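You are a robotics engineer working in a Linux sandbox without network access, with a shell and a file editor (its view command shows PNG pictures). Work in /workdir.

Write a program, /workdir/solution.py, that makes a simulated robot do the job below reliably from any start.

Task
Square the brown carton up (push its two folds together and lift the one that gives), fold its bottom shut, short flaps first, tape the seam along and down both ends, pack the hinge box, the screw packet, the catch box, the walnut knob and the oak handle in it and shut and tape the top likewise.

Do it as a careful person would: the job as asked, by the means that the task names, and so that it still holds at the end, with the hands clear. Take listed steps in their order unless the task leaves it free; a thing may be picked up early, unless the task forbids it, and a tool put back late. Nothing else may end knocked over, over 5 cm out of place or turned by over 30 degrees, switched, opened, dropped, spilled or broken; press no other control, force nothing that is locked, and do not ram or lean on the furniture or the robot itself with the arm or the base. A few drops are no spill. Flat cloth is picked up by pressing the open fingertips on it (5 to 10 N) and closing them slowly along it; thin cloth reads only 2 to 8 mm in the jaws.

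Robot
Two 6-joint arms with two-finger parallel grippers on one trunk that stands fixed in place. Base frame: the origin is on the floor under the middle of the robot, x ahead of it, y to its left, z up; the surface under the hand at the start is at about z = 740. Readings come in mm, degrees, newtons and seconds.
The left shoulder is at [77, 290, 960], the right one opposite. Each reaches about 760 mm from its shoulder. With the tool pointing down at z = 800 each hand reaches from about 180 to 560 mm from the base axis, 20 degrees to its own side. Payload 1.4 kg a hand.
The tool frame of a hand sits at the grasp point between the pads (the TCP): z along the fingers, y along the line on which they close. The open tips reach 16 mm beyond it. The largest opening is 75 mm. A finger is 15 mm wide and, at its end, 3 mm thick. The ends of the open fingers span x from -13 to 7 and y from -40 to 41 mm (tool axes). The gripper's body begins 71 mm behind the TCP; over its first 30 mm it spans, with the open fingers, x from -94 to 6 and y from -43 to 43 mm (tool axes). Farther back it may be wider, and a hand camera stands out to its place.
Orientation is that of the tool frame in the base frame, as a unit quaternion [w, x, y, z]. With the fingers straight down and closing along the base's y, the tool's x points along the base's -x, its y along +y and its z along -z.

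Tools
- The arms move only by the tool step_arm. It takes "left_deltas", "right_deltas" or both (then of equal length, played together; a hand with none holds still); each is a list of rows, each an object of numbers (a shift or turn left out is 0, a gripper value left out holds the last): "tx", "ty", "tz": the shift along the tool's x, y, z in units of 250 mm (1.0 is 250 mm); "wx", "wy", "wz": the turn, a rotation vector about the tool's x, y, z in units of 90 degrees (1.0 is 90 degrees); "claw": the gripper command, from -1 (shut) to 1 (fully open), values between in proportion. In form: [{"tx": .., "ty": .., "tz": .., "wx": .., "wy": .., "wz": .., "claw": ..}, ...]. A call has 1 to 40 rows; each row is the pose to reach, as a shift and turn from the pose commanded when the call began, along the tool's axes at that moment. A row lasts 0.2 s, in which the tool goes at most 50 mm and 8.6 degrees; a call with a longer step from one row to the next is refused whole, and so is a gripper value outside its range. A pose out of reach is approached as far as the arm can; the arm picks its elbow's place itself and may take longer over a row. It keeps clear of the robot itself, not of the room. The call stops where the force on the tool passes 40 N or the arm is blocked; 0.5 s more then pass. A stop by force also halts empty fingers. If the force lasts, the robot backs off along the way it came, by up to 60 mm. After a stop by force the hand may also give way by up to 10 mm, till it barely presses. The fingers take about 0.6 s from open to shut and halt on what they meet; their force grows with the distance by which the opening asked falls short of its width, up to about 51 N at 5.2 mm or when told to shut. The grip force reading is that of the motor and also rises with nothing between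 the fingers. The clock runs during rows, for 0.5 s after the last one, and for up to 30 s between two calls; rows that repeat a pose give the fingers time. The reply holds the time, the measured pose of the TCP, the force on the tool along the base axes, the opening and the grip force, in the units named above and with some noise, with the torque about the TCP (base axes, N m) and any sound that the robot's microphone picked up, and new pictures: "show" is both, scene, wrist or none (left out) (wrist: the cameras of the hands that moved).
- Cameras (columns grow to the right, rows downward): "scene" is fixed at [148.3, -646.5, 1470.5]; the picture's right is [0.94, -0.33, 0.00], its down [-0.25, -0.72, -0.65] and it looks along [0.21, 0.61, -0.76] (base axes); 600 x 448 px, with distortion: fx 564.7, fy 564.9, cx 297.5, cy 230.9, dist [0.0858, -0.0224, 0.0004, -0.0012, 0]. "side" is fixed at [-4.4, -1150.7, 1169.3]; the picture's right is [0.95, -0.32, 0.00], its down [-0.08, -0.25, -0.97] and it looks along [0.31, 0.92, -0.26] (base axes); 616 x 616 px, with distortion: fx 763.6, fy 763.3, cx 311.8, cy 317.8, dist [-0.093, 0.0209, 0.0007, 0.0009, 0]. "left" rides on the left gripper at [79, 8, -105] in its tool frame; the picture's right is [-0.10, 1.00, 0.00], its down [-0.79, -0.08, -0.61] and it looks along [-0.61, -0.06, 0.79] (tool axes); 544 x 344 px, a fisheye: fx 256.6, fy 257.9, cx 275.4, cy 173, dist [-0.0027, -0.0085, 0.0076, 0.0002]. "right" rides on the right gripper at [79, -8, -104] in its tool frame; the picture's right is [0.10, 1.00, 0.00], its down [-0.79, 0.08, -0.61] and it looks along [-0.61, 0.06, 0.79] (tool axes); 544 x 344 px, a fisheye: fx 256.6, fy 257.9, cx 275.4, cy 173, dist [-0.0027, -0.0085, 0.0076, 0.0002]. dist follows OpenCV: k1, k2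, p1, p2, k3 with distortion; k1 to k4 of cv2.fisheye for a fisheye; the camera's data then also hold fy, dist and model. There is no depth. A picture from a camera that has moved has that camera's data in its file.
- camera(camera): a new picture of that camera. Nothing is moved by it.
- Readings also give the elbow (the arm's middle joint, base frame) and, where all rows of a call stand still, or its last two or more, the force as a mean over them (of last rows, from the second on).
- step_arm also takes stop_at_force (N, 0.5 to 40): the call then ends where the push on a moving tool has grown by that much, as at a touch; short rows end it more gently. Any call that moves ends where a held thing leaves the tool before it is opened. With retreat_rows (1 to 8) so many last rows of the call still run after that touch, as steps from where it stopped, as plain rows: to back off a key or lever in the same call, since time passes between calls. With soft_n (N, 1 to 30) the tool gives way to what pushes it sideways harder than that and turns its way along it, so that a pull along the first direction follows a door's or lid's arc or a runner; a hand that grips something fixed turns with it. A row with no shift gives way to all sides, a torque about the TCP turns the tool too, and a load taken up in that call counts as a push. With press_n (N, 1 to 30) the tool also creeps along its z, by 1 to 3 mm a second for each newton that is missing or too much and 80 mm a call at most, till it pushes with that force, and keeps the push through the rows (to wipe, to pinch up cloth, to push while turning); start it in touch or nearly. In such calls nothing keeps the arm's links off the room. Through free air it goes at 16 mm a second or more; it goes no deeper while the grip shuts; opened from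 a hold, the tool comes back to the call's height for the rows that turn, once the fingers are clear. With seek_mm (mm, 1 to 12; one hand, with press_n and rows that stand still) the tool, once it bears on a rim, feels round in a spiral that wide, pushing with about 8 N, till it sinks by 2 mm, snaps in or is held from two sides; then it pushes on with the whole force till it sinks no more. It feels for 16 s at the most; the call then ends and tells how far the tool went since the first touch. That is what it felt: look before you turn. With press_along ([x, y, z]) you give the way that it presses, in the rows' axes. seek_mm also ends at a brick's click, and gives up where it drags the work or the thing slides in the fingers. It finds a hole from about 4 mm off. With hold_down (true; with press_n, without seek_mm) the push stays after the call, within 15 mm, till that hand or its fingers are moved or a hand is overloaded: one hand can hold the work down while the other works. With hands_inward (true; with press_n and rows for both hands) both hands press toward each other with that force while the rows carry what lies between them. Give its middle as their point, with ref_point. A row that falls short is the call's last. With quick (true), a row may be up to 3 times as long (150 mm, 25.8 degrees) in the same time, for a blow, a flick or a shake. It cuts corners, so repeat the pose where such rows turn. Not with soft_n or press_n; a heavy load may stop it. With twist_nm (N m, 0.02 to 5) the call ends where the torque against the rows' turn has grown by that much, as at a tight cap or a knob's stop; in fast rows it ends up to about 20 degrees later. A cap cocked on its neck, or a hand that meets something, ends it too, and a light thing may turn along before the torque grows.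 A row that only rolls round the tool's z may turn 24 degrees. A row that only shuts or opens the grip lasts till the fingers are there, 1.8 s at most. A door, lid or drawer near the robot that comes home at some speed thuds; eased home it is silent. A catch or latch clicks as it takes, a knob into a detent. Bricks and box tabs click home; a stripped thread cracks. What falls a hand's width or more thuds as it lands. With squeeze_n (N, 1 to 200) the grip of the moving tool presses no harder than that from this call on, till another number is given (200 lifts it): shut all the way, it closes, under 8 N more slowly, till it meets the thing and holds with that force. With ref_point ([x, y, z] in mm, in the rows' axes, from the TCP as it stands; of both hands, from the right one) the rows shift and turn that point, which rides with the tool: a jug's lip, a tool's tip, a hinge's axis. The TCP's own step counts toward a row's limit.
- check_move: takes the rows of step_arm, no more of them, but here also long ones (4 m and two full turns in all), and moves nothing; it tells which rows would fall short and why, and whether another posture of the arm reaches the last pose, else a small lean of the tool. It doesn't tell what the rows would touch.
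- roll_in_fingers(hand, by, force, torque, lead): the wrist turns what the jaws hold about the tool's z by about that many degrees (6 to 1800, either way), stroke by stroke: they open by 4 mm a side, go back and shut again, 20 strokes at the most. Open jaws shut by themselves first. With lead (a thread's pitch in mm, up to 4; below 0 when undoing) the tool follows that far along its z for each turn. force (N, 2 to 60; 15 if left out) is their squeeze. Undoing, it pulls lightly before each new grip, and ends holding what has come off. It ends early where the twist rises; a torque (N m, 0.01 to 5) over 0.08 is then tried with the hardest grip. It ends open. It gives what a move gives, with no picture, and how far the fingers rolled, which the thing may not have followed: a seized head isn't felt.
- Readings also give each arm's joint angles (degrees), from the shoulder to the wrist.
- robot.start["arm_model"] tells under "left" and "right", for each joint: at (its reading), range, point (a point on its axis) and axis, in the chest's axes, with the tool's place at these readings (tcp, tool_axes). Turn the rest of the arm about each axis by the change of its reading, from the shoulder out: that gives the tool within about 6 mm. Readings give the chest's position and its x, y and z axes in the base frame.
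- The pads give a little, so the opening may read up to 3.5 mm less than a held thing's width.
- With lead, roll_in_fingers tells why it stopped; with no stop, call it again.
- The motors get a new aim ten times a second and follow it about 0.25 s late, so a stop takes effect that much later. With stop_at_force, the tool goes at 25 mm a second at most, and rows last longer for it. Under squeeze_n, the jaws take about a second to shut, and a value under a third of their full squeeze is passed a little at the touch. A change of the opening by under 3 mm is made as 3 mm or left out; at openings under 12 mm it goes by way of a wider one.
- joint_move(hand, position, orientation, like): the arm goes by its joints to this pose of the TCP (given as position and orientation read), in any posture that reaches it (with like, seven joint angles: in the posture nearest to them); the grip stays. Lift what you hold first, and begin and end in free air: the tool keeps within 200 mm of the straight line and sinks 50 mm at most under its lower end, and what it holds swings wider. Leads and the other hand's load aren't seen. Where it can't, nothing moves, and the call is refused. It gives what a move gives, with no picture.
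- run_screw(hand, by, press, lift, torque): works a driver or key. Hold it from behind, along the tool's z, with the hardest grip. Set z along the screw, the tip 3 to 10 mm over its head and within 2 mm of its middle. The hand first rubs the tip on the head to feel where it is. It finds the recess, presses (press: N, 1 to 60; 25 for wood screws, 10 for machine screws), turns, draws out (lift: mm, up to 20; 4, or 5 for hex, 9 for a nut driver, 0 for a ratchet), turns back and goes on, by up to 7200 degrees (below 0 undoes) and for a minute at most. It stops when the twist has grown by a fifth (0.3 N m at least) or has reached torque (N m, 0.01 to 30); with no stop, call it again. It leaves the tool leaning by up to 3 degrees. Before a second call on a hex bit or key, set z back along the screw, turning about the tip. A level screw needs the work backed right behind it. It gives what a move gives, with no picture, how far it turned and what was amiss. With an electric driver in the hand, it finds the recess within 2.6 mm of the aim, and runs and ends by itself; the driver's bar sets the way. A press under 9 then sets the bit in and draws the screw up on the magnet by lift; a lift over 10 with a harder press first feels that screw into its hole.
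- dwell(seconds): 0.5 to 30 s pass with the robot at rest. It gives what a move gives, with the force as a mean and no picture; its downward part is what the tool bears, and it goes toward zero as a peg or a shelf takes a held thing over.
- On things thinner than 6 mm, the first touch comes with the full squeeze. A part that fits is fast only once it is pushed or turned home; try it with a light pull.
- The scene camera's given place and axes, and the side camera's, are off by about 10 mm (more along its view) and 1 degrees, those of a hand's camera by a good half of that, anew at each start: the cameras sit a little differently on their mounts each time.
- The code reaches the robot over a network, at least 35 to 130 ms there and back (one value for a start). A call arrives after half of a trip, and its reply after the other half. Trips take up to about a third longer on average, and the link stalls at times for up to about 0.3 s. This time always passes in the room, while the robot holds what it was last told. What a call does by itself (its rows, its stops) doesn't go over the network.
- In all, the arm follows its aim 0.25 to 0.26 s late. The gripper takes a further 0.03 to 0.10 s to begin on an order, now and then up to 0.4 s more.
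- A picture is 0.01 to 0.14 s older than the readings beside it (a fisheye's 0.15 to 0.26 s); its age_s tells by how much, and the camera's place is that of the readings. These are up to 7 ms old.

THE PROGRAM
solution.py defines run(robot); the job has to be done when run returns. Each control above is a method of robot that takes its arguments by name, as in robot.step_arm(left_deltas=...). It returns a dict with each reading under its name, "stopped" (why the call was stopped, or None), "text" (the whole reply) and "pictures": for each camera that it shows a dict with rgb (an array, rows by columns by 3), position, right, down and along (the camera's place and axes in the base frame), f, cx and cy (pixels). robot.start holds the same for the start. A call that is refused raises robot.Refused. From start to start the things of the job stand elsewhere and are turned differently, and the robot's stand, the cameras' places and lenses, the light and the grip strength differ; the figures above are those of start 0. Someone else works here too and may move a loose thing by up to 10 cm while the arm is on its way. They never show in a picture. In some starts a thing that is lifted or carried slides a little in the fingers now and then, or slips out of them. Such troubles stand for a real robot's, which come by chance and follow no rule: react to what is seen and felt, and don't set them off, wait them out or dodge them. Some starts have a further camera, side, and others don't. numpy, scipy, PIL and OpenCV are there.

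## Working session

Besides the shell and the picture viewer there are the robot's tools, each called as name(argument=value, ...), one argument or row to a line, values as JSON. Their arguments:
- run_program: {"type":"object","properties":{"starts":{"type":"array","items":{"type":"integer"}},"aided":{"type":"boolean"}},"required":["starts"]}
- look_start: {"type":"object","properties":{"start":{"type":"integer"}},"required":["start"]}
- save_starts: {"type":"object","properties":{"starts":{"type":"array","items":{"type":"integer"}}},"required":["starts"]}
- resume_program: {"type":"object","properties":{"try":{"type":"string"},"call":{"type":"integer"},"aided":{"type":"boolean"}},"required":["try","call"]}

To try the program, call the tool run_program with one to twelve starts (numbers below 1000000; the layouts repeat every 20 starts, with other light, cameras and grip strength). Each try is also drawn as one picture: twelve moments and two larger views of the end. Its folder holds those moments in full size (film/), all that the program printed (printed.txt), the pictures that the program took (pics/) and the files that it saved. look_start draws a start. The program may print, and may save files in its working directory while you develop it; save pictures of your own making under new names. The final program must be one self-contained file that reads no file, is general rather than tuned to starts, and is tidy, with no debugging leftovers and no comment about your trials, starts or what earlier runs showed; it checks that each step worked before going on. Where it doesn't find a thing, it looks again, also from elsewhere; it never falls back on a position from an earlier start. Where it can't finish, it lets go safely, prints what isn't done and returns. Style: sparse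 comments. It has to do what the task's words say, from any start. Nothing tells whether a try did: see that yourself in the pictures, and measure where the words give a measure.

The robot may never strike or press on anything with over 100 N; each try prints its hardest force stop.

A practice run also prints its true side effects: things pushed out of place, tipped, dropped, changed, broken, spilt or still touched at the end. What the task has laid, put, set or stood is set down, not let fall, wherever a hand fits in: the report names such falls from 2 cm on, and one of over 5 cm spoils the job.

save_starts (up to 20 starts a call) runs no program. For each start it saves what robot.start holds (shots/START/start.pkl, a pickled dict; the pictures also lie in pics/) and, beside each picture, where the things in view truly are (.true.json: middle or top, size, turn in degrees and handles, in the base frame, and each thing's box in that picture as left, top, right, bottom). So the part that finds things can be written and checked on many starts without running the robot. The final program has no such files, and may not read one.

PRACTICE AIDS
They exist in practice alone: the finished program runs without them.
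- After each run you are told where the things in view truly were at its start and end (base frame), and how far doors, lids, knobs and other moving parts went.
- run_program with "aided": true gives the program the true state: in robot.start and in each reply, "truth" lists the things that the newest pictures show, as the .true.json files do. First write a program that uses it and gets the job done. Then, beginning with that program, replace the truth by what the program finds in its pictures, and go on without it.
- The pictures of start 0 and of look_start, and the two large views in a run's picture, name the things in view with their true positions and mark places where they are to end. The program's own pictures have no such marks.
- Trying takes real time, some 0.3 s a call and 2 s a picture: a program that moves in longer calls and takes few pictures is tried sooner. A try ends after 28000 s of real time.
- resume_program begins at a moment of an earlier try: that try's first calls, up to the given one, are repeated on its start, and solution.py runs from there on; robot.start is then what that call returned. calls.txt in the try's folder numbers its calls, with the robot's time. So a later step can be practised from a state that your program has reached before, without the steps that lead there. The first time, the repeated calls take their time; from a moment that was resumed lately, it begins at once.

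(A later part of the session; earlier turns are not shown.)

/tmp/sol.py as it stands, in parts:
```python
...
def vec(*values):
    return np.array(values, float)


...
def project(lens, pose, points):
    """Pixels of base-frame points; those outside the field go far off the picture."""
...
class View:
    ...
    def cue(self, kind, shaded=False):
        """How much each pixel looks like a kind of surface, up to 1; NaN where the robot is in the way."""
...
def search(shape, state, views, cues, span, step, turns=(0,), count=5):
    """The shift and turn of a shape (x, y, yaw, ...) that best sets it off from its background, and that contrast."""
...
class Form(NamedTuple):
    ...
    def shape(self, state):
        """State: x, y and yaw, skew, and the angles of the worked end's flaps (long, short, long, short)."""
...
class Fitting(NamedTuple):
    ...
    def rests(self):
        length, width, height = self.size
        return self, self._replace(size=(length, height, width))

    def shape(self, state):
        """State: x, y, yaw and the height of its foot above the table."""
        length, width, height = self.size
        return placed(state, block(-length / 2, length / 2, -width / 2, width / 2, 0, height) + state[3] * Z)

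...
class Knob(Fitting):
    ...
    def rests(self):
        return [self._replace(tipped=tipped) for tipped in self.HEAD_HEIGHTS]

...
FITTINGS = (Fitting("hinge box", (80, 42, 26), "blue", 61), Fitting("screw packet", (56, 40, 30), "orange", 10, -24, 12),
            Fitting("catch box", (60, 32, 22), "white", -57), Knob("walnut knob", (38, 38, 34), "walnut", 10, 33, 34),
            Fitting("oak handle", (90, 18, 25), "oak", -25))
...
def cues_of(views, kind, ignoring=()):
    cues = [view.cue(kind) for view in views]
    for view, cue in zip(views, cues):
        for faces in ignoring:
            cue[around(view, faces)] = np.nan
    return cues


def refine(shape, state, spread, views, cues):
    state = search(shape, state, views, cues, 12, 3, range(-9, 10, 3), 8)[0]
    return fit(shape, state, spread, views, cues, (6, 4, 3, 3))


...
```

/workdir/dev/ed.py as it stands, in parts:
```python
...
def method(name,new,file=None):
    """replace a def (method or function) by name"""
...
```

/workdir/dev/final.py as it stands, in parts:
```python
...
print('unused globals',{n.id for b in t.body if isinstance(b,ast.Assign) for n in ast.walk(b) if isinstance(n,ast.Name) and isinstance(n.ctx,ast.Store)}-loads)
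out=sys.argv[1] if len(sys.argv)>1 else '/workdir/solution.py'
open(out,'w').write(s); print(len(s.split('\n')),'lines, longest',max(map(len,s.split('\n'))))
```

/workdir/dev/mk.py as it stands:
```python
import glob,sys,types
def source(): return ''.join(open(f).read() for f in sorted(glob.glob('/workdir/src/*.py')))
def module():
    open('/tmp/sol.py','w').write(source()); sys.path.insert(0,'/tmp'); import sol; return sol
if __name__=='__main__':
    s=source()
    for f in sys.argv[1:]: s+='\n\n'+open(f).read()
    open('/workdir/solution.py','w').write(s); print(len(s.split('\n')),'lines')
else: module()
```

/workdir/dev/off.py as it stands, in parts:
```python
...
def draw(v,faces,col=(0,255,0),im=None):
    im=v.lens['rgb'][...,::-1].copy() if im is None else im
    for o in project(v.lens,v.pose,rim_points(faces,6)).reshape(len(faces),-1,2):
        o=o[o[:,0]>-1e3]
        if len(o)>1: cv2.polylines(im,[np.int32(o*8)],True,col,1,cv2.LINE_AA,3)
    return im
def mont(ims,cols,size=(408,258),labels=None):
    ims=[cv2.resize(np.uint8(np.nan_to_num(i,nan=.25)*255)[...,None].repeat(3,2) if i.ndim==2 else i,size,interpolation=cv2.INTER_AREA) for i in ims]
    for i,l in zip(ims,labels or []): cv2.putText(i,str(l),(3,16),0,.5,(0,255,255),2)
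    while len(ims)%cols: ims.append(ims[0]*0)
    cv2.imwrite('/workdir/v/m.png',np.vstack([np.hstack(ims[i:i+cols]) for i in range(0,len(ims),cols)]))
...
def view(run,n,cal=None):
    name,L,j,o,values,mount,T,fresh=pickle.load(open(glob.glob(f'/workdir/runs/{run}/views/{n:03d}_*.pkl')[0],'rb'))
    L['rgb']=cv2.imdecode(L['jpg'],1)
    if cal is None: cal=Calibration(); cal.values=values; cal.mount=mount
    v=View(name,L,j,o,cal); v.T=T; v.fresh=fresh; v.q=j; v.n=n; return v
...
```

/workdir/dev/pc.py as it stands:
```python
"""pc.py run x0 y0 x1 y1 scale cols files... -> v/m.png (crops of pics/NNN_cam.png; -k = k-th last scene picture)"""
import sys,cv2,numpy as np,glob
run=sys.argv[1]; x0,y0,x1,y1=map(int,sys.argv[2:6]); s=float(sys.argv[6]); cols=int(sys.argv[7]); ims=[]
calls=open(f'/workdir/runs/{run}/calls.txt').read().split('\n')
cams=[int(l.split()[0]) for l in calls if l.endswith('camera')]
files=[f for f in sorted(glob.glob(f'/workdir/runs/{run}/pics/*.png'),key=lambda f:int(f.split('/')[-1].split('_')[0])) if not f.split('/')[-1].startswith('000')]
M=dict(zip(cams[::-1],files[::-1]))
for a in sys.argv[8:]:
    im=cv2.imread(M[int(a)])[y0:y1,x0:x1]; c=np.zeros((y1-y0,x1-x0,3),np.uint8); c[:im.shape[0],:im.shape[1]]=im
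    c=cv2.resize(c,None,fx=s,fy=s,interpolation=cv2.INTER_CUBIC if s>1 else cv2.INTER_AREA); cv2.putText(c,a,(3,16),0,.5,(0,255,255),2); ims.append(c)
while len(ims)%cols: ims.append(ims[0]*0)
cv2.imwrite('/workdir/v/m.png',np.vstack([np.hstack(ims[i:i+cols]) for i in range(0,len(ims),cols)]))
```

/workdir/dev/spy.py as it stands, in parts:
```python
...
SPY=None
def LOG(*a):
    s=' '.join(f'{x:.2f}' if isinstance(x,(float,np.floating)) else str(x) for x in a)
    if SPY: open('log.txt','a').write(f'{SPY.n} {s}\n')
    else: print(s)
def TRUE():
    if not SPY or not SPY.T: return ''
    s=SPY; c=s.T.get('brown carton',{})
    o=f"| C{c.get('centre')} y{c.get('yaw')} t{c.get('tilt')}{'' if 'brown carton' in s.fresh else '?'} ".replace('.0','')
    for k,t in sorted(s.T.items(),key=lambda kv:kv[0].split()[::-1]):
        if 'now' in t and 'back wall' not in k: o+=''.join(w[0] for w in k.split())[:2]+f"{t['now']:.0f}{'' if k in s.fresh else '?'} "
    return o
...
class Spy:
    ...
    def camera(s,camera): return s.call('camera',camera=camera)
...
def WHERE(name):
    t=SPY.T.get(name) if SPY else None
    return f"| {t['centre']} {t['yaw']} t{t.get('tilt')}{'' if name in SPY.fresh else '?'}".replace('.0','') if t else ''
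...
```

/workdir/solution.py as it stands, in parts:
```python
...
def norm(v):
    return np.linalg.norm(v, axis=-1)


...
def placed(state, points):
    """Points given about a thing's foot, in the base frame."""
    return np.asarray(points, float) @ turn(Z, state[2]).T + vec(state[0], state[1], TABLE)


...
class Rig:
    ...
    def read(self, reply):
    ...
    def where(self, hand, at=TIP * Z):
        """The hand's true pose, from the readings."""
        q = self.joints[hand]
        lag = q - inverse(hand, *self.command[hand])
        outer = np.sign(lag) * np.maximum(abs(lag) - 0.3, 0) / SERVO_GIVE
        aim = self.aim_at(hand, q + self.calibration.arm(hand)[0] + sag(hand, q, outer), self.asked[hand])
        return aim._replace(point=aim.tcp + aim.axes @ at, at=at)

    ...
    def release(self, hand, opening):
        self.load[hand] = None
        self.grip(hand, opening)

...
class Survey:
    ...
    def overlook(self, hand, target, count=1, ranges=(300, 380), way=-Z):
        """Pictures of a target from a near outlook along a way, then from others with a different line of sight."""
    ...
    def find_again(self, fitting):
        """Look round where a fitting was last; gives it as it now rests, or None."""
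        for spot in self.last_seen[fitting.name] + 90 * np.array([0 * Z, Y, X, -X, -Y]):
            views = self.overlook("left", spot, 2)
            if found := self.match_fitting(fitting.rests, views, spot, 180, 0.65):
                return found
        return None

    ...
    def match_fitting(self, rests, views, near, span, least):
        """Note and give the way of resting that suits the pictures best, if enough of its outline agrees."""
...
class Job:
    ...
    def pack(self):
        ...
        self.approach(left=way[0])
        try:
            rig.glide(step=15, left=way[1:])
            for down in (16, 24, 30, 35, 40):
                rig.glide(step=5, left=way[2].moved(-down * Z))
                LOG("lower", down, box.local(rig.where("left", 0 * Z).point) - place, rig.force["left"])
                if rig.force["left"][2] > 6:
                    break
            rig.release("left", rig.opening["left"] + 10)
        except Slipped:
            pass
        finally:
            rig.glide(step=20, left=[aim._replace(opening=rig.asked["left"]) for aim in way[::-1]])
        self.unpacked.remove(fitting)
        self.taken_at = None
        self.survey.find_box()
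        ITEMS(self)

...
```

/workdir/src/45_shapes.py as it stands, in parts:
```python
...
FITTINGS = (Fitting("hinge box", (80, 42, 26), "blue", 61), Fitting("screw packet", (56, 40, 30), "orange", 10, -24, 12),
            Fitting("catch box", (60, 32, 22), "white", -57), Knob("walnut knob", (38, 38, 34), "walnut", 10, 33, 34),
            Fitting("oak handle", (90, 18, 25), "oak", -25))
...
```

```bash
cd /workdir && cat > /tmp/t.py <<'EOF'
from off import *
run='101_start126'; K=FITTINGS[3]; ims=[]
for n in (410,412,415):
    v=view(run,n); c=project(v.lens,v.pose,vec(580,213,760)[None])[0].astype(int); r=28 if n<415 else 50
    for im in (v.lens['rgb'][...,::-1].copy(),v.cue('walnut'),draw(v,K.shape(vec(578.7,214.6,0,10.7))),draw(v,K.rests[1].shape(vec(585.8,207.8,289.2,6.9)))):
        ims.append(cv2.resize(im[c[1]-r:c[1]+r,c[0]-r:c[0]+r],(220,220),interpolation=cv2.INTER_CUBIC if im.ndim==3 else 0))
mont(ims,4,(220,220))
V=[view(run,n) for n in (410,412)]; cues=cues_of(V,'walnut')
for yaw in range(0,360,30):
    s,c=search(K.rests[1].shape,vec(578,214,yaw,0),V,cues,30,3); s,a=refine(K.rests[1].shape,s,(10,10,10,4),V,cues); print(yaw,s,round(c,2),round(a,2))
EOF
dev/py /tmp/t.py
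```

```text
Traceback (most recent call last):
  File "/tmp/t.py", line 6, in <module>
    ims.append(cv2.resize(im[c[1]-r:c[1]+r,c[0]-r:c[0]+r],(220,220),interpolation=cv2.INTER_CUBIC if im.ndim==3 else 0))
               ~~~~~~~~~~^^^^^^^^^^^^^^^^^^^^^^^^^^^^^^^^^^^^^^^^^^^^^^^^^^^^^^^^^^^^^^^^^^^^^^^^^^^^^^^^^^^^^^^^^^^^^^
cv2.error: OpenCV(4.12.0) /io/opencv/modules/imgproc/src/resize.cpp:4208: error: (-215:Assertion failed) !ssize.empty() in function 'resize'
```

View /workdir/v/m.png

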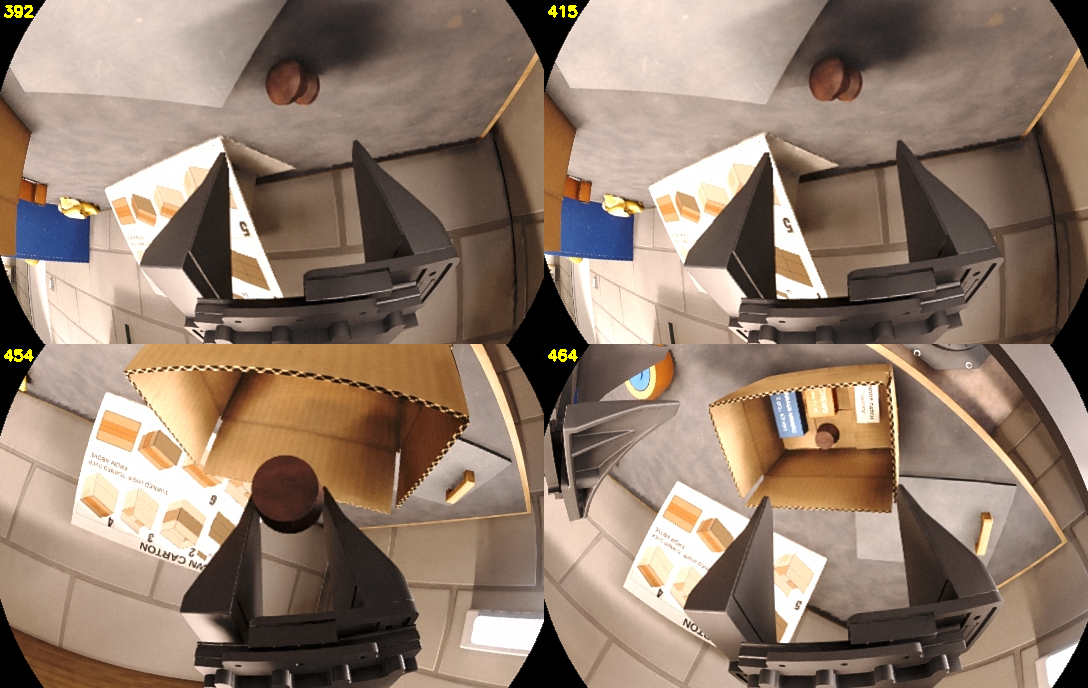

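```bash
cd /workdir && cat src/10_geometry.py | sed -n 1,68p; for r in 120 121 122 124 128; do awk '/## pack the walnut/{f=1} /## pack the oak|## fold/{f=0} f&&/lower/' runs/100_start$r/log.txt | tail -2; done; grep -n "walnut" dev/src_100/45_shapes.py
```

```text
"""Square a flat carton up, tape its bottom, pack five fittings and tape its top (mm, degrees, N)."""
import collections
import contextlib
import functools
import itertools
import re
from typing import NamedTuple

import cv2
import numpy as np
from scipy.spatial.transform import Rotation

X, Y, Z = np.eye(3)
HANDS = ("left", "right")
TABLE = 740
CORNERS = np.array(list(itertools.product((0, 1), repeat=3)), float)
CUBE_FACES = np.array([[0, 1, 3, 2], [4, 5, 7, 6], [0, 1, 5, 4], [2, 3, 7, 6], [0, 2, 6, 4], [1, 3, 7, 5]])


class Failed(Exception):
    """A step did not work."""


class Slipped(Failed):
    """A hand has lost what it held."""


def vec(*values):
    return np.array(values, float)


def norm(v):
    return np.linalg.norm(v, axis=-1)


def wrap(angle, period=360):
    return (angle + period / 2) % period - period / 2


def azimuth(v):
    return np.degrees(np.arctan2(v[1], v[0]))


def heading(angle):
    """Level unit vectors along an azimuth and to its left."""
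    c, s = np.cos(np.radians(angle)), np.sin(np.radians(angle))
    return vec(c, s, 0), vec(-s, c, 0)


def turn(axis, angle):
    x, y, z = axis
    k = np.array([[0, -z, y], [z, 0, -x], [-y, x, 0]])
    angle = np.radians(angle)
    return np.eye(3) + np.sin(angle) * k + (1 - np.cos(angle)) * k @ k


def turn_by(rotvec):
    angle = norm(rotvec)
    return turn(rotvec / angle, angle) if angle > 1e-9 else np.eye(3)


def lean(az, tilt, roll=0):
    """Tool axes with the fingers leaning from straight down toward an azimuth, camera underneath at roll 0."""
    return turn(Z, az) @ turn(Y, 180 - tilt) @ turn(Z, roll)


def block(x0, x1, y0, y1, z0, z1):
    return (vec(x0, y0, z0) + CORNERS * vec(x1 - x0, y1 - y0, z1 - z0))[CUBE_FACES]
409 lower 16 [ 1.8 -4.2 33.2] [-1.   0.   8.4]
297 lower 16 [ 4.5 -5.5 36.6] [ 0.  -0.6 11.6]
336 lower 16 [ 2.5 -3.9 35.9] [ 0.9 -1.4 11.4]
329 lower 16 [ 5.1 -3.6 36.8] [ 0.7 -1.2 12. ]
320 lower 16 [ 4.7 -3.7 37. ] [-3.2  1.6 11.1]
112:            Fitting("catch box", (60, 32, 22), "white", -57), Fitting("walnut knob", (38, 38, 34), "walnut", 10, 27, 34),
```

```bash
cd /workdir && cat src/50_rig.py
```

```text
# ---------------------------------------------------------------- moving the arms

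class Aim(NamedTuple):
    """Where a point of the tool (the fingertips, or `at` in tool axes) truly is to be, and how hard it pushes."""

    point: np.ndarray
    axes: np.ndarray
    opening: float
    push: np.ndarray = np.zeros(3)
    at: np.ndarray = TIP * Z

    @property
    def tcp(self):
        return self.point - self.axes @ self.at

    def moved(self, shift):
        return self._replace(point=self.point + shift, push=0 * Z)

    def backed(self, distance):
        return self.moved(-distance * self.axes[:, 2])


class Load(NamedTuple):
    """What a hand holds: its width in the jaws, its weight and centre, and spheres that cover it (tool axes)."""

    width: float
    weight: float = 0
    centre: np.ndarray = np.zeros(3)
    balls: np.ndarray = np.zeros((0, 4))


def turn_between(a, b):
    return np.degrees(Rotation.from_matrix(b @ a.T).as_rotvec())


class Rig:
    """The two arms, commanded in true coordinates and kept clear of known obstacles."""

    def __init__(self, robot):
        self.robot = robot
        self.calibration = Calibration()
        self.pose, self.joints, self.opening, self.force = {}, {}, {}, {}
        self.read(robot.start)
        self.command = dict(self.pose)
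        self.asked = dict(self.opening)
        self.last = dict.fromkeys(HANDS)
        self.load = dict.fromkeys(HANDS)
        self.adrift = set()
        self.random = np.random.default_rng(0)
        self.room = {"table": [solid(0 * Z, -2e3, 2e3, -2e3, 2e3, -500, 0)],
                     "body": [solid(0 * Z, -300, 169, -460, 460, -500, 124), solid(0 * Z, -70, -17, -28, 28, 0, 900)]}

    def read(self, reply):
        for hand in HANDS:
            if hand + "_position" in reply:
                w, *xyz = reply[hand + "_orientation"]
                self.pose[hand] = vec(*reply[hand + "_position"]), Rotation.from_quat([*xyz, w]).as_matrix()
                self.joints[hand] = inverse(hand, *self.pose[hand])
                self.opening[hand] = reply[hand + "_opening"]
                self.force[hand] = vec(*reply[hand + "_wrist_force"])

    def look(self, name, lens=None):
        lens = lens or self.robot.camera(camera=name)["pictures"][name]
        return View(name, lens, self.joints, dict(self.opening), self.calibration)

    def wait(self, seconds):
        self.read(self.robot.dwell(seconds=seconds))

    def posture(self, hand, aim):
        return inverse(hand, aim.tcp - self.calibration.arm(hand)[1], aim.axes)

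    def aim_at(self, hand, q, opening):
        p, R = forward(hand, q)
        return Aim(p + self.calibration.arm(hand)[1] + TIP * R[:, 2], R, opening)

    def where(self, hand, at=TIP * Z):
        """The hand's true pose, from the readings."""
        q = self.joints[hand]
        lag = q - inverse(hand, *self.command[hand])
        outer = np.sign(lag) * np.maximum(abs(lag) - 0.3, 0) / SERVO_GIVE
        aim = self.aim_at(hand, q + self.calibration.arm(hand)[0] + sag(hand, q, outer), self.asked[hand])
        return aim._replace(point=aim.tcp + aim.axes @ at, at=at)

    def servo_angles(self, hand, aim, load):
        """The joint angles to ask for so that the soft arm ends at the aim."""
        q = self.posture(hand, aim)
        outer = torques(hand, q, aim.point, -aim.push) if aim.push.any() else 0
        if load:
            outer = outer + torques(hand, q, aim.tcp + aim.axes @ load.centre, -load.weight * Z)
        return q - self.calibration.arm(hand)[0] - sag(hand, q, outer) - SERVO_GIVE * outer

    def order(self, hand, aim):
        q = self.servo_angles(hand, aim, self.load[hand])
        if joint_margin(q) < -4:
            raise Failed(f"a pose is out of the {hand} arm's reach")
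        return forward(hand, np.clip(q, LIMITS[0] + 4.2, LIMITS[1] - 4.2))

    def glide(self, step=12, spin=5, rest=2, squeeze=None, **paths):
        """Move one or both hands straight from aim to aim, in step with each other; gives the replies' text."""
        paths = {hand: [path] if isinstance(path, Aim) else path for hand, path in paths.items()}
        tracks = {hand: [] for hand in paths}
        now = {hand: self.last[hand] or self.where(hand) for hand in paths}
        for leg in zip(*paths.values()):
            rows = 1
            for hand, aim in zip(paths, leg):
                (p0, R0), (p1, R1) = (tracks[hand] or [self.command[hand]])[-1][:2], self.order(hand, aim)
                rows = max(rows, int(np.ceil(max(norm(p1 - p0) / step, norm(turn_between(R0, R1)) / spin))))
            for hand, aim in zip(paths, leg):
                old = now[hand]
                start, swing = old.tcp + old.axes @ aim.at, turn_between(old.axes, aim.axes)
                for t in np.arange(1, rows + 1) / rows:
                    between = aim._replace(point=start + t * (aim.point - start), axes=turn_by(t * swing) @ old.axes,
                                           push=old.push + t * (aim.push - old.push))
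                    tracks[hand].append((*self.order(hand, between), aim.opening))
                now[hand] = aim
        self.last.update(dict.fromkeys(paths))
        text = self.play({hand: track + track[-1:] * rest for hand, track in tracks.items()}, squeeze)
        self.last.update(now)
        return text

    def play(self, tracks, squeeze=None):
        """Run rows of poses and openings. A stop for a thing that left the fingers counts only if the load is gone."""
        text = ""
        while any(tracks.values()):
            tracks = self.bridged(tracks)
            heard, stop = self.send({hand: track[:40] for hand, track in tracks.items()}, squeeze)
            text, done = text + heard, 40
            if stop:
                if "left the tool" not in stop:
                    raise Failed(f"a move ended early: {stop}")
                self.send({hand: [(*self.pose[hand], self.asked[hand])] * 5 for hand in tracks if self.load[hand]})
                done = int(re.search(r"\d+", stop + " 40").group())
            tracks = {hand: track[done:] or track[-1:] * bool(stop) for hand, track in tracks.items()}
        return text

    def bridged(self, tracks):
        """The tracks, led into by short steps from the poses last commanded."""
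        gaps = {hand: (track[0][0] - self.command[hand][0], turn_between(self.command[hand][1], track[0][1]))
                for hand, track in tracks.items()}
        count = 1 + int(max(max(norm(shift) / 44, norm(swing) / 8) for shift, swing in gaps.values()))
        return {hand: [(self.command[hand][0] + t * shift, turn_by(t * swing) @ self.command[hand][1], tracks[hand][0][2])
                       for t in np.arange(1, count) / count] + tracks[hand] for hand, (shift, swing) in gaps.items()}

    def send(self, tracks, squeeze=None):
        if not tracks:
            return "", None
        arguments = {"squeeze_n": squeeze} if squeeze else {}
        for hand, track in tracks.items():
            p0, R0 = self.command[hand]
            rows = [np.r_[R0.T @ (p - p0) / 250, R0.T @ turn_between(R0, R) / 90, np.clip(width / 37.5 - 1, -1, 1)]
                    for p, R, width in track]
            arguments[hand + "_deltas"] = [dict(zip("tx ty tz wx wy wz claw".split(), row.tolist())) for row in rows]
        try:
            reply = self.robot.step_arm(**arguments)
        except self.robot.Refused as refusal:
            raise Failed(f"a move was refused: {refusal}") from None
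        self.read(reply)
        stop = reply["stopped"] or ("out of reach" if "short by" in reply["text"] else None)
        for hand, track in tracks.items():
            *self.command[hand], self.asked[hand] = track[-1]
        for hand in HANDS if reply["stopped"] else tracks if stop else ():
            self.command[hand], self.last[hand] = self.pose[hand], None
            self.adrift.add(hand)
        for hand, load in self.load.items():
            if load and self.opening[hand] < 0.4 * load.width:
                self.load[hand] = None
                raise Slipped(f"what the {hand} hand held slipped out")
        return reply["text"], stop

    def grip(self, hand, opening, squeeze=None):
        self.glide(rest=4, squeeze=squeeze, **{hand: (self.last[hand] or self.where(hand))._replace(opening=opening)})
        return self.opening[hand]

    def release(self, hand, opening):
        self.load[hand] = None
        self.grip(hand, opening)

    def settle(self, force=3, **aims):
        """Lower the hands till they bear on something; gives the aims at those heights."""
        for _ in range(8):
            self.glide(step=5, **{hand: aim._replace(push=-force * Z) for hand, aim in aims.items()})
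            drops = {hand: aim.point[2] - self.where(hand, aim.at).point[2] for hand, aim in aims.items()}
            aims = {hand: aim.moved(-drops[hand] * Z) for hand, aim in aims.items()}
            if max(drops.values()) < 1:
                return aims
        raise Failed("no surface was felt")

    def spheres(self, hand, q, opening, load=None):
        centres, radii = balls(hand, q, opening), BALL_RADII
        if load:
            p, R = forward(hand, q)
            centres, radii = np.vstack([p + load.balls[:, :3] @ R.T, centres]), np.r_[load.balls[:, 3], radii]
        return centres + self.calibration.arm(hand)[1], radii

    def obstacles(self, *without):
        return [part for name, parts in self.room.items() if name not in without for part in parts]

    def clearance(self, hand, q, opening, solids, load=None, other=None):
        centres, radii = self.spheres(hand, q, opening, load)
        own = norm(centres[:-10, None] - centres[-5:]) - radii[:-10, None] - radii[-5:]
        gaps = distances(centres[:-3], solids)
        if other is not None:
            gaps = np.minimum(gaps, (norm(centres[:-3, None] - other[0]) - other[1]).min(axis=1) - 6)
        return min((gaps - radii[:-3]).min(), own.min() + 6)

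    def ease(self, hand, aim, solids, load=None, other=None):
        """Room to spare at an aim and its command, in mm, a degree short of a joint's limit counting as 2 mm."""
        asked = self.servo_angles(hand, aim, load)
        spare = 2 * (joint_margin(asked) - 4)
        if spare < -30:
            return spare
        guard = distances(balls(hand, asked, aim.opening), self.room["body"]) - BALL_RADII
        return min(spare, guard[:-3].min(), self.clearance(hand, self.posture(hand, aim), aim.opening, solids, load, other))

    def other_arm(self, hand):
        other = HANDS[hand == "left"]
        return self.spheres(other, self.posture(other, self.where(other)), self.opening[other], self.load[other])

    def route(self, hand, goal, opening):
        """Joint waypoints to a posture that keep clear of the room and the other arm."""
        start, solids, other = self.posture(hand, self.where(hand)), self.obstacles(), self.other_arm(hand)
        lever = vec(8, 8, 7, 4, 4, 3)

        def gap(q):
            return self.clearance(hand, q, opening, solids, self.load[hand], other)

        ends = [(start, gap(start) - 2), (goal, gap(goal) - 2)]

        def free(a, b):
            count = int(norm((b - a) * lever) / 14) + 2
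            for t in self.random.permutation(np.arange(1, count + 1)) / count:
                q = a + t * (b - a)
                if gap(q) < min(16, *[room + 0.1 * norm((q - end) * lever) for end, room in ends]):
                    return False
            return True

        def nearby(q, reach):
            change = reach * (self.random.normal(size=6) * vec(1, 0.7, 0.7, 1, 1, 1) - vec(0, 1, 0.3, 0.5, 0, 0))
            return np.clip(q + change, LIMITS[0] + 10, LIMITS[1] - 10)

        if free(start, goal):
            return [start, goal]
        onward, back = [[start]], [[goal]]
        for attempt in range(900):
            grown, facing = (onward, back) if attempt % 2 else (back, onward)
            branch = grown[self.random.integers(len(grown)) if attempt > 120 else 0]
            q = nearby(branch[-1], min(3 + attempt / 8, self.random.uniform(4, 25)))
            if free(branch[-1], q):
                grown.append(branch + [q])
                for twig in sorted(facing, key=lambda twig: norm((twig[-1] - q) * lever))[:6]:
                    if free(q, twig[-1]):
                        way = grown[-1] + twig[::-1]
                        return way if attempt % 2 else way[::-1]
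        raise Failed(f"no clear way for the {hand} arm")

    def travel(self, **aims):
        """Take each hand through free air to its aim, one after the other."""
        for hand, aim in aims.items():
            if aim.opening < self.asked[hand] - 30:
                self.grip(hand, aim.opening)
            way = self.route(hand, self.posture(hand, aim), max(aim.opening, self.opening[hand]))
            postures = [a + t * (b - a) for a, b in zip(way, way[1:])
                        for t in np.linspace(0, 1, int(abs(b - a).max() / 9) + 2)[1:]]
            path = [self.aim_at(hand, q, aim.opening) for q in postures[:-1]] + [aim]
            self.glide(step=30 if self.load[hand] else 42, spin=7.5, rest=3, **{hand: path})
            if hand in self.adrift:
                self.anchor(hand)

    def anchor(self, hand):
        """After a move that ended early, make the commanded pose known again."""
        p, R = self.command[hand]
        x, y, z, w = Rotation.from_matrix(R).as_quat().tolist()
        try:
            self.read(self.robot.joint_move(hand=hand, position=p.tolist(), orientation=[w, x, y, z]))
            self.adrift.discard(hand)
        except self.robot.Refused:
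            pass
```

```bash
cd /workdir && cat dev/spy.py | cut -c1-260; cat dev/main.py; sed -n '/^BALL\|^def balls/,+12p' src/20_arm.py | head -50; grep "## pack\|lower\|held" runs/100_start121/log.txt
```

```text
import pickle,time,os,traceback,sys
np.set_printoptions(precision=1,suppress=True,linewidth=220)
SPY=None
def LOG(*a):
    s=' '.join(f'{x:.2f}' if isinstance(x,(float,np.floating)) else str(x) for x in a)
    if SPY: open('log.txt','a').write(f'{SPY.n} {s}\n')
    else: print(s)
def TRUE():
    if not SPY or not SPY.T: return ''
    s=SPY; c=s.T.get('brown carton',{})
    o=f"| C{c.get('centre')} y{c.get('yaw')} t{c.get('tilt')}{'' if 'brown carton' in s.fresh else '?'} ".replace('.0','')
    for k,t in sorted(s.T.items(),key=lambda kv:kv[0].split()[::-1]):
        if 'now' in t and 'back wall' not in k: o+=''.join(w[0] for w in k.split())[:2]+f"{t['now']:.0f}{'' if k in s.fresh else '?'} "
    return o
def PEEK(*a,cam='scene'):
    if SPY and SPY.aided: SPY.camera(cam); LOG(*a,TRUE())
    else: LOG(*a)
class Spy:
    def __init__(s,robot):
        s.r=robot; s.wrench=None; s.n=0; s.T={}; s.fresh=set(); s.Refused=robot.Refused; s.start=robot.start; s.aided='truth' in robot.start; s.see(robot.start)
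    def see(s,r):
        if r.get('truth') and r.get('pictures'):
            s.fresh={t['name'].replace('brown carton ','') for t in r['truth']}
            for t in r['truth']: s.T[t['name'].replace('brown carton ','')]=t
    def call(s,k,**kw):
        r=getattr(s.r,k)(**kw); s.n+=1; s.see(r)
        if k!='camera':
            s.wrench=[r.get(h+q) for h in HANDS for q in ('_wrist_force','_moment')]
            e=[l for l in r['text'].split('\n') if not l.startswith(('stops so far','clock','left_','right_','chest','left joints allow','right joints allow'))]
            if e: LOG('  >',' ; '.join(e)[:400])
        return r
    def camera(s,camera): return s.call('camera',camera=camera)
    def __getattr__(s,k): return lambda **kw: s.call(k,**kw)
def spy(robot):
    global SPY
    SPY=Spy(robot); os.makedirs('views',exist_ok=True); look=Rig.look
    def look2(rig,name,lens=None):
        v=look(rig,name,lens); v.n=SPY.n
        L={k:x for k,x in v.lens.items() if k!='rgb'}; L['jpg']=cv2.imencode('.jpg',v.lens['rgb'],[1,97,cv2.IMWRITE_JPEG_SAMPLING_FACTOR,cv2.IMWRITE_JPEG_SAMPLING_FACTOR_444])[1]
        pickle.dump((name,L,dict(rig.joints),dict(rig.opening),rig.calibration.values,rig.calibration.mount,SPY.T,SPY.fresh),open(f'views/{SPY.n:03d}_{name}.pkl','wb'))
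        return v
    Rig.look=look2
    return SPY
def TAPE(job,label):
    r=job.rig; R=r.where('right').axes@WORK_GRIP.axes.T
    PEEK(label,job.box.local(r.where("left").point),r.force["left"],job.roller(),r.force["right"]@turn(Z,job.box.yaw),round(np.degrees(np.arcsin(-R[2,0]))))
def ITEMS(job):
    if SPY and SPY.T: LOG('items',*[f"{f.name[:4]}{job.box.local(vec(*t['centre'])).round()+(0,0,93)} t{t['tilt']:.0f}" for f in FITTINGS if (t:=SPY.T.get(f.name)) and f.name not in [g.name for g in job.unpacked]])
def WHERE(name):
    t=SPY.T.get(name) if SPY else None
    return f"| {t['centre']} {t['yaw']} t{t.get('tilt')}{'' if name in SPY.fresh else '?'}".replace('.0','') if t else ''
def BOX():
    K=('brown carton','back wall','left wall','right wall')
    if not SPY or any(k not in SPY.T for k in K): return ''
    P=[vec(*SPY.T[k]['centre']) for k in K]; F=[k in SPY.fresh for k in K]
    c=(P[2]+P[3])/2 if F[2] and F[3] else (P[0]+P[1])/2
    return f"| {c[:2]} {azimuth(P[3]-P[2]):.1f}{'' if all(F) else ''.join('01'[f] for f in F)}"
import io
class PK(pickle.Pickler):
    def persistent_id(s,o):
        if o is SPY: return 'SPY'
        if isinstance(o,type) and globals().get(o.__name__) is o and o.__module__==Aim.__module__: return o.__name__
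class UP(pickle.Unpickler):
    def persistent_load(s,k): return OldGrip if k=='GunGrip' else globals()[k]
class OldGrip(tuple):
    def __new__(c,*a): return GunGrip(*a[:2])
def MARK(job,label):
    os.makedirs('state',exist_ok=True); PK(open(f'state/{SPY.n}.pkl','wb')).dump((job,SPY.n,SPY.T)); LOG('##',label,round(time.time()-T0))
    if UNTIL and UNTIL in label: raise StopIteration
def FAIL(name,e):
    print('FAILED',SPY.n,name,str(e)[:60]); LOG('FAILED',name,e,[(f.name,f.lineno) for f in traceback.extract_tb(e.__traceback__)][1:]); PEEK('failed',SPY.wrench)
def RESTORE(run,label):
    job,SPY.n,SPY.T=UP(open(f'/workdir/runs/{run}/state/{label}.pkl','rb')).load()
    if len(job.survey.gun)==3:
        job.survey.gun=np.r_[job.survey.gun,0]
        if job.gun_home is not None: job.gun_home=np.r_[job.gun_home,0]
    job.wariness=0; S=job.survey
    if len(job.rig.room.get('wall',[0,0]))==1: job.rig.room['wall'].append(solid([*S.placard[:2], S.wall[2]], -900, 900, 200, 600, 0, 900))
    job.rig.room['body']=Rig(SPY).room['body']
    K=lambda f: FITTINGS[3]._replace(size=f.size) if f.cue=='walnut' else f
    job.unpacked=[K(f) for f in job.unpacked]; S.fittings={K(f):s for f,s in S.fittings.items()}
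    return job
T0=time.time()
def run(robot):
    r=spy(robot); job=RESTORE(*FROM) if FROM else Job(r)
    try: job.work(); PEEK('## done')
    except StopIteration: pass
    except Exception as e: FAIL('END',e)
BALL_RADII = np.r_[FINGER_BALLS[:, 3], FINGER_BALLS[:, 3], HAND_BALLS[:, 3], ARM_RADII]


def balls(hand, q, opening):
    """Centres of spheres that cover an arm, from the fingertips to its foot."""
    p, R, points, axes = chain(hand, q)
    finger = FINGER_BALLS[:, :3] + opening / 2 * Y
    t = vec(0, 0.25, 0.5, 0.75)[:, None]
    return np.vstack([p + np.vstack([finger, finger * (1, -1, 1), HAND_BALLS[:, :3]]) @ R.T,
                      points[4] + 10 * axes[4], points[4] + 66 * axes[4], points[3] + t * (points[2] - points[3]),
                      points[2] + t * (points[1] - points[2]), points[1], points[0] - 60 * Z])


135 gun held 21.80 [-0.2  0.   0.5]
221 ## pack the hinge box 1096
226 held 41.60 [3.5 0.  1.5]
233 lower 16 [-0.9 -1.1 25.3] [ 0.   0.7 -1.7]
234 lower 24 [-1.  -1.7 19.1] [ 1.9 -2.3  2.9]
235 lower 30 [ 0.9 -4.  18.4] [-0.9 -0.2  7.1]
242 ## pack the screw packet 1176
247 held 39.60 [ 1.5 -0.8 -0.6]
254 lower 16 [ 0.4 -0.6 26.3] [-0.5  0.2 -0.7]
255 lower 24 [-0.4 -0.4 17.2] [ 1.4 -0.6 -0.6]
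256 lower 30 [-0.5 -0.9 12.3] [ 1.3 -1.7  2.1]
257 lower 35 [-0.3 -4.  10.6] [ 3.5 -3.1  5.9]
258 lower 40 [ 0.5 -4.8  9.7] [-1.6  1.7  7.1]
265 ## pack the catch box 1254
270 held 31.40 [-1.6  1.2  0.5]
277 lower 16 [ 0.4 -0.5 26.4] [0.7 1.1 0. ]
278 lower 24 [ 1.2 -3.3 22.2] [ 2.1 -2.7  6.8]
285 ## pack the walnut knob 1314
290 held 37.00 [ 0.2  0.3 -0.2]
297 lower 16 [ 4.5 -5.5 36.6] [ 0.  -0.6 11.6]
304 ## pack the oak handle 1372
309 held 17.50 [ 0.   0.2 -0.2]
316 lower 16 [ 0.8 -0.3 27.8] [-0.1 -0.1 -0.3]
317 lower 24 [ 0.8 -1.  20.4] [-0.6  1.3  3.6]
318 lower 30 [ 1.  -4.4 17.8] [ 2.2 -3.4  9.9]
363 gun held 21.80 [-0.3  0.3  0. ]
```

```bash
cd /workdir && sed -n '/^FINGER_BALLS/,/^BALL_RADII/p' src/20_arm.py; cat > /tmp/e.py <<'EOF'
from ed import *
method('find_again','''    def find_again(self, fitting):
        """Look round where a fitting was last, then straight at it; gives it as it now rests, or None."""
        for spot in self.last_seen[fitting.name] + 90 * np.array([0 * Z, Y, X, -X, -Y]):
            found = self.match_fitting(fitting.rests, self.overlook("left", spot, 2), spot, 180, 0.65)
            if found and norm(self.fittings[found][:2] - spot[:2]) > 50:
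                spot = placed(self.fittings.pop(found), 0 * Z)
                found = self.match_fitting(fitting.rests, self.overlook("left", spot, 2), spot, 50, 0.65)
            if found:
                self.last_seen[fitting.name] = spot
                return found
        return None
''')
EOF
dev/py /tmp/e.py; sed -i "s/K=lambda f: FITTINGS\[3\]._replace(size=f.size) if f.cue=='walnut' else f/K=lambda f: FITTINGS[3]._replace(tipped=f.tipped) if f.cue=='walnut' else [g for g in FITTINGS if g.name==f.name][0]._replace(size=f.size)/" dev/spy.py
dev/b.sh "pack the oak" 100_start121 285; python3 - <<'EOF'
s=open('/workdir/solution.py').read()
s=s.replace('''            rig.release("left", rig.opening["left"] + 10)
''','''            SPY.camera("scene"); SPY.camera("right"); SPY.camera("left"); LOG(WHERE(fitting.name),TRUE(),rig.where("left",0*Z).point)
            rig.release("left", rig.opening["left"] + 10)
''')
open('/workdir/solution.py','w').write(s)
EOF
```

```text
FINGER_BALLS = np.array([[0, 2, 12, 4], [-5, 4, -10, 9], [-15, 7, -34, 14], [-48, 5, -48, 12], [-4, 13, -61, 10],
                         [-80, 6, -66, 13]], float)
HAND_BALLS = np.array([[-12, 26, -88, 17], [-12, -26, -88, 17], [-75, 26, -88, 17], [-75, -26, -88, 17],
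                       [-40, 0, -130, 30], [82, 0, -114, 17]], float)
ARM_RADII = vec(35, 37, 52, 35, 35, 35, 55, 42, 42, 42, 55, 50)
BALL_RADII = np.r_[FINGER_BALLS[:, 3], FINGER_BALLS[:, 3], HAND_BALLS[:, 3], ARM_RADII]
285 ## pack the walnut knob 1314
2295 lines
```

resume_program(
  try="100_start121",
  call=285,
  aided=true,
)

```text
start 121: the program ran to its end; ended at 727 s after 22 calls; force stops 0; side effects: none; picture: runs/102_start121/film.png
truly, at the start (base frame, mm): brown carton middle [423.0, -116.0, 742.0], turned -93.0 degrees; hinge box middle [612.0, 183.0, 761.0], turned -51.0 degrees; brown carton inside top [381.0, -114.0, 808.0], turned -93.0 degrees; screw packet middle [549.0, 113.0, 763.0], turned -40.0 degrees; catch box middle [477.0, 187.0, 759.0], turned -47.0 degrees; walnut knob middle [535.0, 262.0, 765.0], turned -135.0 degrees; oak handle middle [441.0, 288.0, 760.0], turned -129.0 degrees; brown carton front bottom flap middle [342.0, -112.0, 742.0], turned to 0.0 degrees (shut 90.0, open 0.0); brown carton back bottom flap middle [335.0, -241.0, 750.0], turned to 0.0 degrees (shut 90.0, open 0.0); brown carton left bottom flap middle [347.0, -82.0, 748.0], turned to 0.0 degrees (shut 90.0, open 0.0); brown carton back wall middle [417.0, -245.0, 750.0], turned to 178.0 degrees (shut 90.0, open 0.0); brown carton left wall middle [424.0, -86.0, 748.0], turned to 2.0 degrees (shut 90.0, open 0.0); brown carton right bottom flap middle [338.0, -272.0, 744.0], turned to -0.0 degrees (shut 90.0, open 0.0); brown carton right wall middle [415.0, -276.0, 744.0], turned to 2.0 degrees (shut 90.0, open 0.0); brown carton front top flap middle [504.0, -120.0, 742.0], turned to 0.0 degrees (shut 90.0, open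 0.0); brown carton back top flap middle [498.0, -249.0, 750.0], turned to 0.0 degrees (shut 90.0, open 0.0)
truly, at the end (base frame, mm): brown carton middle [470.0, -38.0, 790.0], turned -44.0 degrees; hinge box middle [465.0, -142.0, 761.0], turned 46.0 degrees; brown carton inside top [423.0, -86.0, 748.0], turned -44.0 degrees; screw packet middle [415.0, -114.0, 759.0], turned 47.0 degrees; catch box middle [374.0, -59.0, 761.0], turned 44.0 degrees; walnut knob middle [452.0, -82.0, 761.0], turned -85.0 degrees; oak handle middle [441.0, 288.0, 760.0], turned -129.0 degrees; brown carton left top flap middle [355.0, -20.0, 867.0], turned to -1.5 degrees (shut 90.0, open 0.0); brown carton back top flap middle [382.0, -137.0, 871.0], turned to 1.3 degrees (shut 90.0, open 0.0); brown carton front top flap middle [472.0, -35.0, 871.0], turned to -5.4 degrees (shut 90.0, open 0.0); brown carton right top flap middle [495.0, -155.0, 867.0], turned to -0.0 degrees (shut 90.0, open 0.0); brown carton left wall middle [355.0, -21.0, 790.0], turned to 87.5 degrees (shut 90.0, open 0.0); brown carton back wall middle [381.0, -138.0, 790.0], turned to 92.5 degrees (shut 90.0, open 0.0); brown carton left bottom flap middle [380.0, -43.0, 748.0], turned to 93.5 degrees (shut 90.0, open 0.0); brown carton right wall middle [495.0, -155.0, 790.0], turned to 87.5 degrees (shut 90.0, open 0.0); brown carton back bottom flap middle [404.0, -114.0, 742.0], turned to 90.5 degrees (shut 90.0, open 0.0)
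truly, parts that move: brown carton front bottom flap turns from 90 (shut) to 0 (open) degrees: 0 at the start, -1.2 to 90.8 on the way, 90.5 at the end; brown carton back bottom flap turns from 90 (shut) to 0 (open) degrees: 0 at the start, -14.2 to 90.8 on the way, 90.5 at the end; brown carton left bottom flap turns from 90 (shut) to 0 (open) degrees: 0 at the start, 0 to 166.4 on the way, 93.5 at the end; brown carton back wall turns from 90 (shut) to 0 (open) degrees: 178 at the start, 45 to 178 on the way, 92.5 at the end; brown carton left wall turns from 90 (shut) to 0 (open) degrees: 2 at the start, 2 to 135 on the way, 87.5 at the end; brown carton right bottom flap turns from 90 (shut) to 0 (open) degrees: -0 at the start, -0 to 167.9 on the way, 91.2 at the end; brown carton right wall turns from 90 (shut) to 0 (open) degrees: 2 at the start, 2 to 135 on the way, 87.5 at the end; brown carton front top flap turns from 90 (shut) to 0 (open) degrees: 0 at the start, -13 to 1.6 on the way, -5.4 at the end
```

```bash
cd /workdir && cut -c1-220 runs/102_start121/log.txt; ls runs/102_start121/pics | tail -12 | tr '\n' ' '; n=$(grep lower runs/102_start121/log.txt | tail -1 | cut -d' ' -f1); python3 dev/pc.py 102_start121 0 0 600 448 1.2 2 $((n+1)) $((n+3))
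```

```text
285 room to work 19.83
285 ## pack the walnut knob 804
285 grasp walnut knob [ 0. 36.  0.  0.] 37.06
286 grasp walnut knob [ 0. 36.  0.  0.] 37.06
288 close [534.9 260.8  -2.8   6.6] 0.82 1.00 | [535, 262, 765] -135 t0
288 grasp walnut knob [ 0. 36.  0.  0.] 35.97
290 held 36.60 [-1.4  1.  -0.7]
295 still there 0.80 0.62
297 lower 16 [ 4.6 -5.5 42.2] [-1.8 -0.2 16.3]
300 | [452, -77, 809] -89 t7 | C[470, -38, 790] y-44 t90 bb90 fb90 lb94 rb91 bt1 ft-5 lt-2? rt-0 lw88? rw88  [451.5 -79.  820.6]
307 box [423.3 -90.6 -43.5   1.6  -4.2  -2.1 -14.2  -3.3] 0.97 | [425. -88.] -43.7 | C[470, -38, 790] y-44 t90 bb90 fb90? lb94 rb91? bt1 ft-5 lt-2 rt-0 lw88 rw88 
307 items hing[66. -9. 15.] t1 scre[ 10. -23.  13.] t1 catc[-58. -11.  15.] t3 waln[15. 26. 15.] t1
307 room to work 19.84
307 ## pack the oak handle 855
343_scene.json 343_scene.png 344_right.json 344_right.png 345_left.json 345_left.png 349_right.json 349_right.png 351_left.json 351_left.png 352_scene.json 352_scene.png 
```

View /workdir/v/m.png

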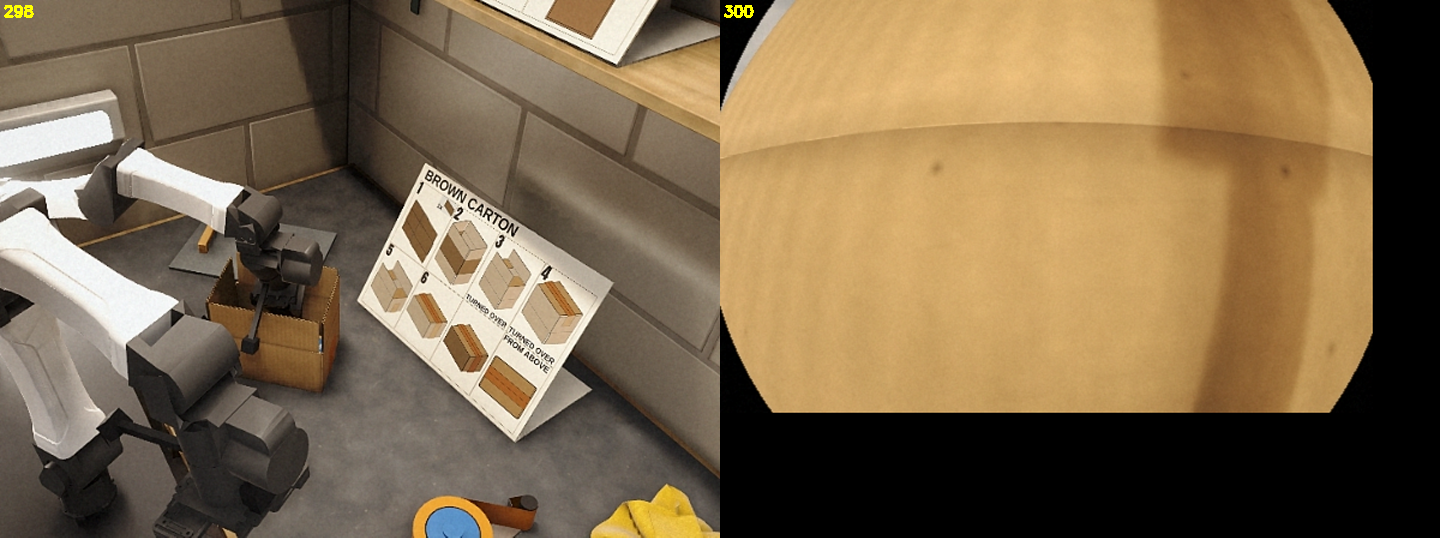

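```bash
cd /workdir && sed -i 's/"walnut", 10, 33, 34)/"walnut", 10, 26, 40)/' src/45_shapes.py && grep -n "inside" src/80_job.py | head; dev/b.sh "pack the oak" 100_start121 285; python3 - <<'EOF'
s=open('/workdir/solution.py').read()
s=s.replace('''            rig.release("left", rig.opening["left"] + 10)
''','''            SPY.camera("scene"); SPY.camera("right"); SPY.camera("left"); LOG(WHERE(fitting.name),TRUE(),rig.where("left",0*Z).point)
            rig.release("left", rig.opening["left"] + 10)
''')
open('/workdir/solution.py','w').write(s)
EOF
```

```text
63:            packing = [box.inside(*step) for step in ((58, -13, -58, 19), (-57, -13, -65, -5), (-15, -13, 105, 20))]
616:        """A fitting that fell from over the open box and is nowhere round it lies inside."""
657:        def inside(*place):
658:            aims = {sway: box.inside(*place, sway, fitting.tilt) for sway in range(max(fitting.along // 4, -12), 45)}
667:            aim = inside(*place)
670:        way = [inside(-15, -13, 112), inside(0.3 * place[0] - 5, 0.5 * place[1] - 6, 45),
285 ## pack the walnut knob 1314
2295 lines
```

resume_program(
  try="100_start121",
  call=285,
  aided=true,
)

```text
start 121: the program ran to its end; ended at 732 s after 22 calls; force stops 0; side effects: none; picture: runs/103_start121/film.png
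truly, at the start (base frame, mm): brown carton middle [423.0, -116.0, 742.0], turned -93.0 degrees; hinge box middle [612.0, 183.0, 761.0], turned -51.0 degrees; brown carton inside top [381.0, -114.0, 808.0], turned -93.0 degrees; screw packet middle [549.0, 113.0, 763.0], turned -40.0 degrees; catch box middle [477.0, 187.0, 759.0], turned -47.0 degrees; walnut knob middle [535.0, 262.0, 765.0], turned -135.0 degrees; oak handle middle [441.0, 288.0, 760.0], turned -129.0 degrees; brown carton front bottom flap middle [342.0, -112.0, 742.0], turned to 0.0 degrees (shut 90.0, open 0.0); brown carton back bottom flap middle [335.0, -241.0, 750.0], turned to 0.0 degrees (shut 90.0, open 0.0); brown carton left bottom flap middle [347.0, -82.0, 748.0], turned to 0.0 degrees (shut 90.0, open 0.0); brown carton back wall middle [417.0, -245.0, 750.0], turned to 178.0 degrees (shut 90.0, open 0.0); brown carton left wall middle [424.0, -86.0, 748.0], turned to 2.0 degrees (shut 90.0, open 0.0); brown carton right bottom flap middle [338.0, -272.0, 744.0], turned to -0.0 degrees (shut 90.0, open 0.0); brown carton right wall middle [415.0, -276.0, 744.0], turned to 2.0 degrees (shut 90.0, open 0.0); brown carton front top flap middle [504.0, -120.0, 742.0], turned to 0.0 degrees (shut 90.0, open 0.0); brown carton back top flap middle [498.0, -249.0, 750.0], turned to 0.0 degrees (shut 90.0, open 0.0)
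truly, at the end (base frame, mm): brown carton middle [477.0, -33.0, 790.0], turned -46.0 degrees; hinge box middle [469.0, -137.0, 761.0], turned 44.0 degrees; brown carton inside top [429.0, -80.0, 748.0], turned -46.0 degrees; screw packet middle [419.0, -108.0, 759.0], turned 45.0 degrees; catch box middle [380.0, -51.0, 761.0], turned 42.0 degrees; walnut knob middle [460.0, -74.0, 761.0], turned -92.0 degrees; oak handle middle [441.0, 288.0, 760.0], turned -129.0 degrees; brown carton left top flap middle [363.0, -12.0, 867.0], turned to -1.5 degrees (shut 90.0, open 0.0); brown carton back top flap middle [385.0, -130.0, 871.0], turned to 1.3 degrees (shut 90.0, open 0.0); brown carton front top flap middle [478.0, -32.0, 871.0], turned to -3.2 degrees (shut 90.0, open 0.0); brown carton right top flap middle [499.0, -151.0, 867.0], turned to -0.0 degrees (shut 90.0, open 0.0); brown carton left wall middle [363.0, -13.0, 790.0], turned to 87.5 degrees (shut 90.0, open 0.0); brown carton back wall middle [385.0, -130.0, 790.0], turned to 92.5 degrees (shut 90.0, open 0.0); brown carton left bottom flap middle [387.0, -35.0, 748.0], turned to 93.4 degrees (shut 90.0, open 0.0); brown carton right wall middle [498.0, -151.0, 790.0], turned to 87.5 degrees (shut 90.0, open 0.0); brown carton back bottom flap middle [409.0, -107.0, 742.0], turned to 90.5 degrees (shut 90.0, open 0.0)
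truly, parts that move: brown carton front bottom flap turns from 90 (shut) to 0 (open) degrees: 0 at the start, 0 to 90.6 on the way, 90.6 at the end; brown carton back bottom flap turns from 90 (shut) to 0 (open) degrees: 0 at the start, 0 to 90.5 on the way, 90.5 at the end; brown carton left bottom flap turns from 90 (shut) to 0 (open) degrees: 0 at the start, 0 to 94.1 on the way, 93.4 at the end; brown carton back wall turns from 90 (shut) to 0 (open) degrees: 178 at the start, 92.5 to 178 on the way, 92.5 at the end; brown carton left wall turns from 90 (shut) to 0 (open) degrees: 2 at the start, 2 to 87.5 on the way, 87.5 at the end; brown carton right bottom flap turns from 90 (shut) to 0 (open) degrees: -0 at the start, -0 to 91.5 on the way, 91.5 at the end; brown carton right wall turns from 90 (shut) to 0 (open) degrees: 2 at the start, 2 to 87.5 on the way, 87.5 at the end; brown carton front top flap turns from 90 (shut) to 0 (open) degrees: 0 at the start, -3.2 to 0 on the way, -3.2 at the end
```

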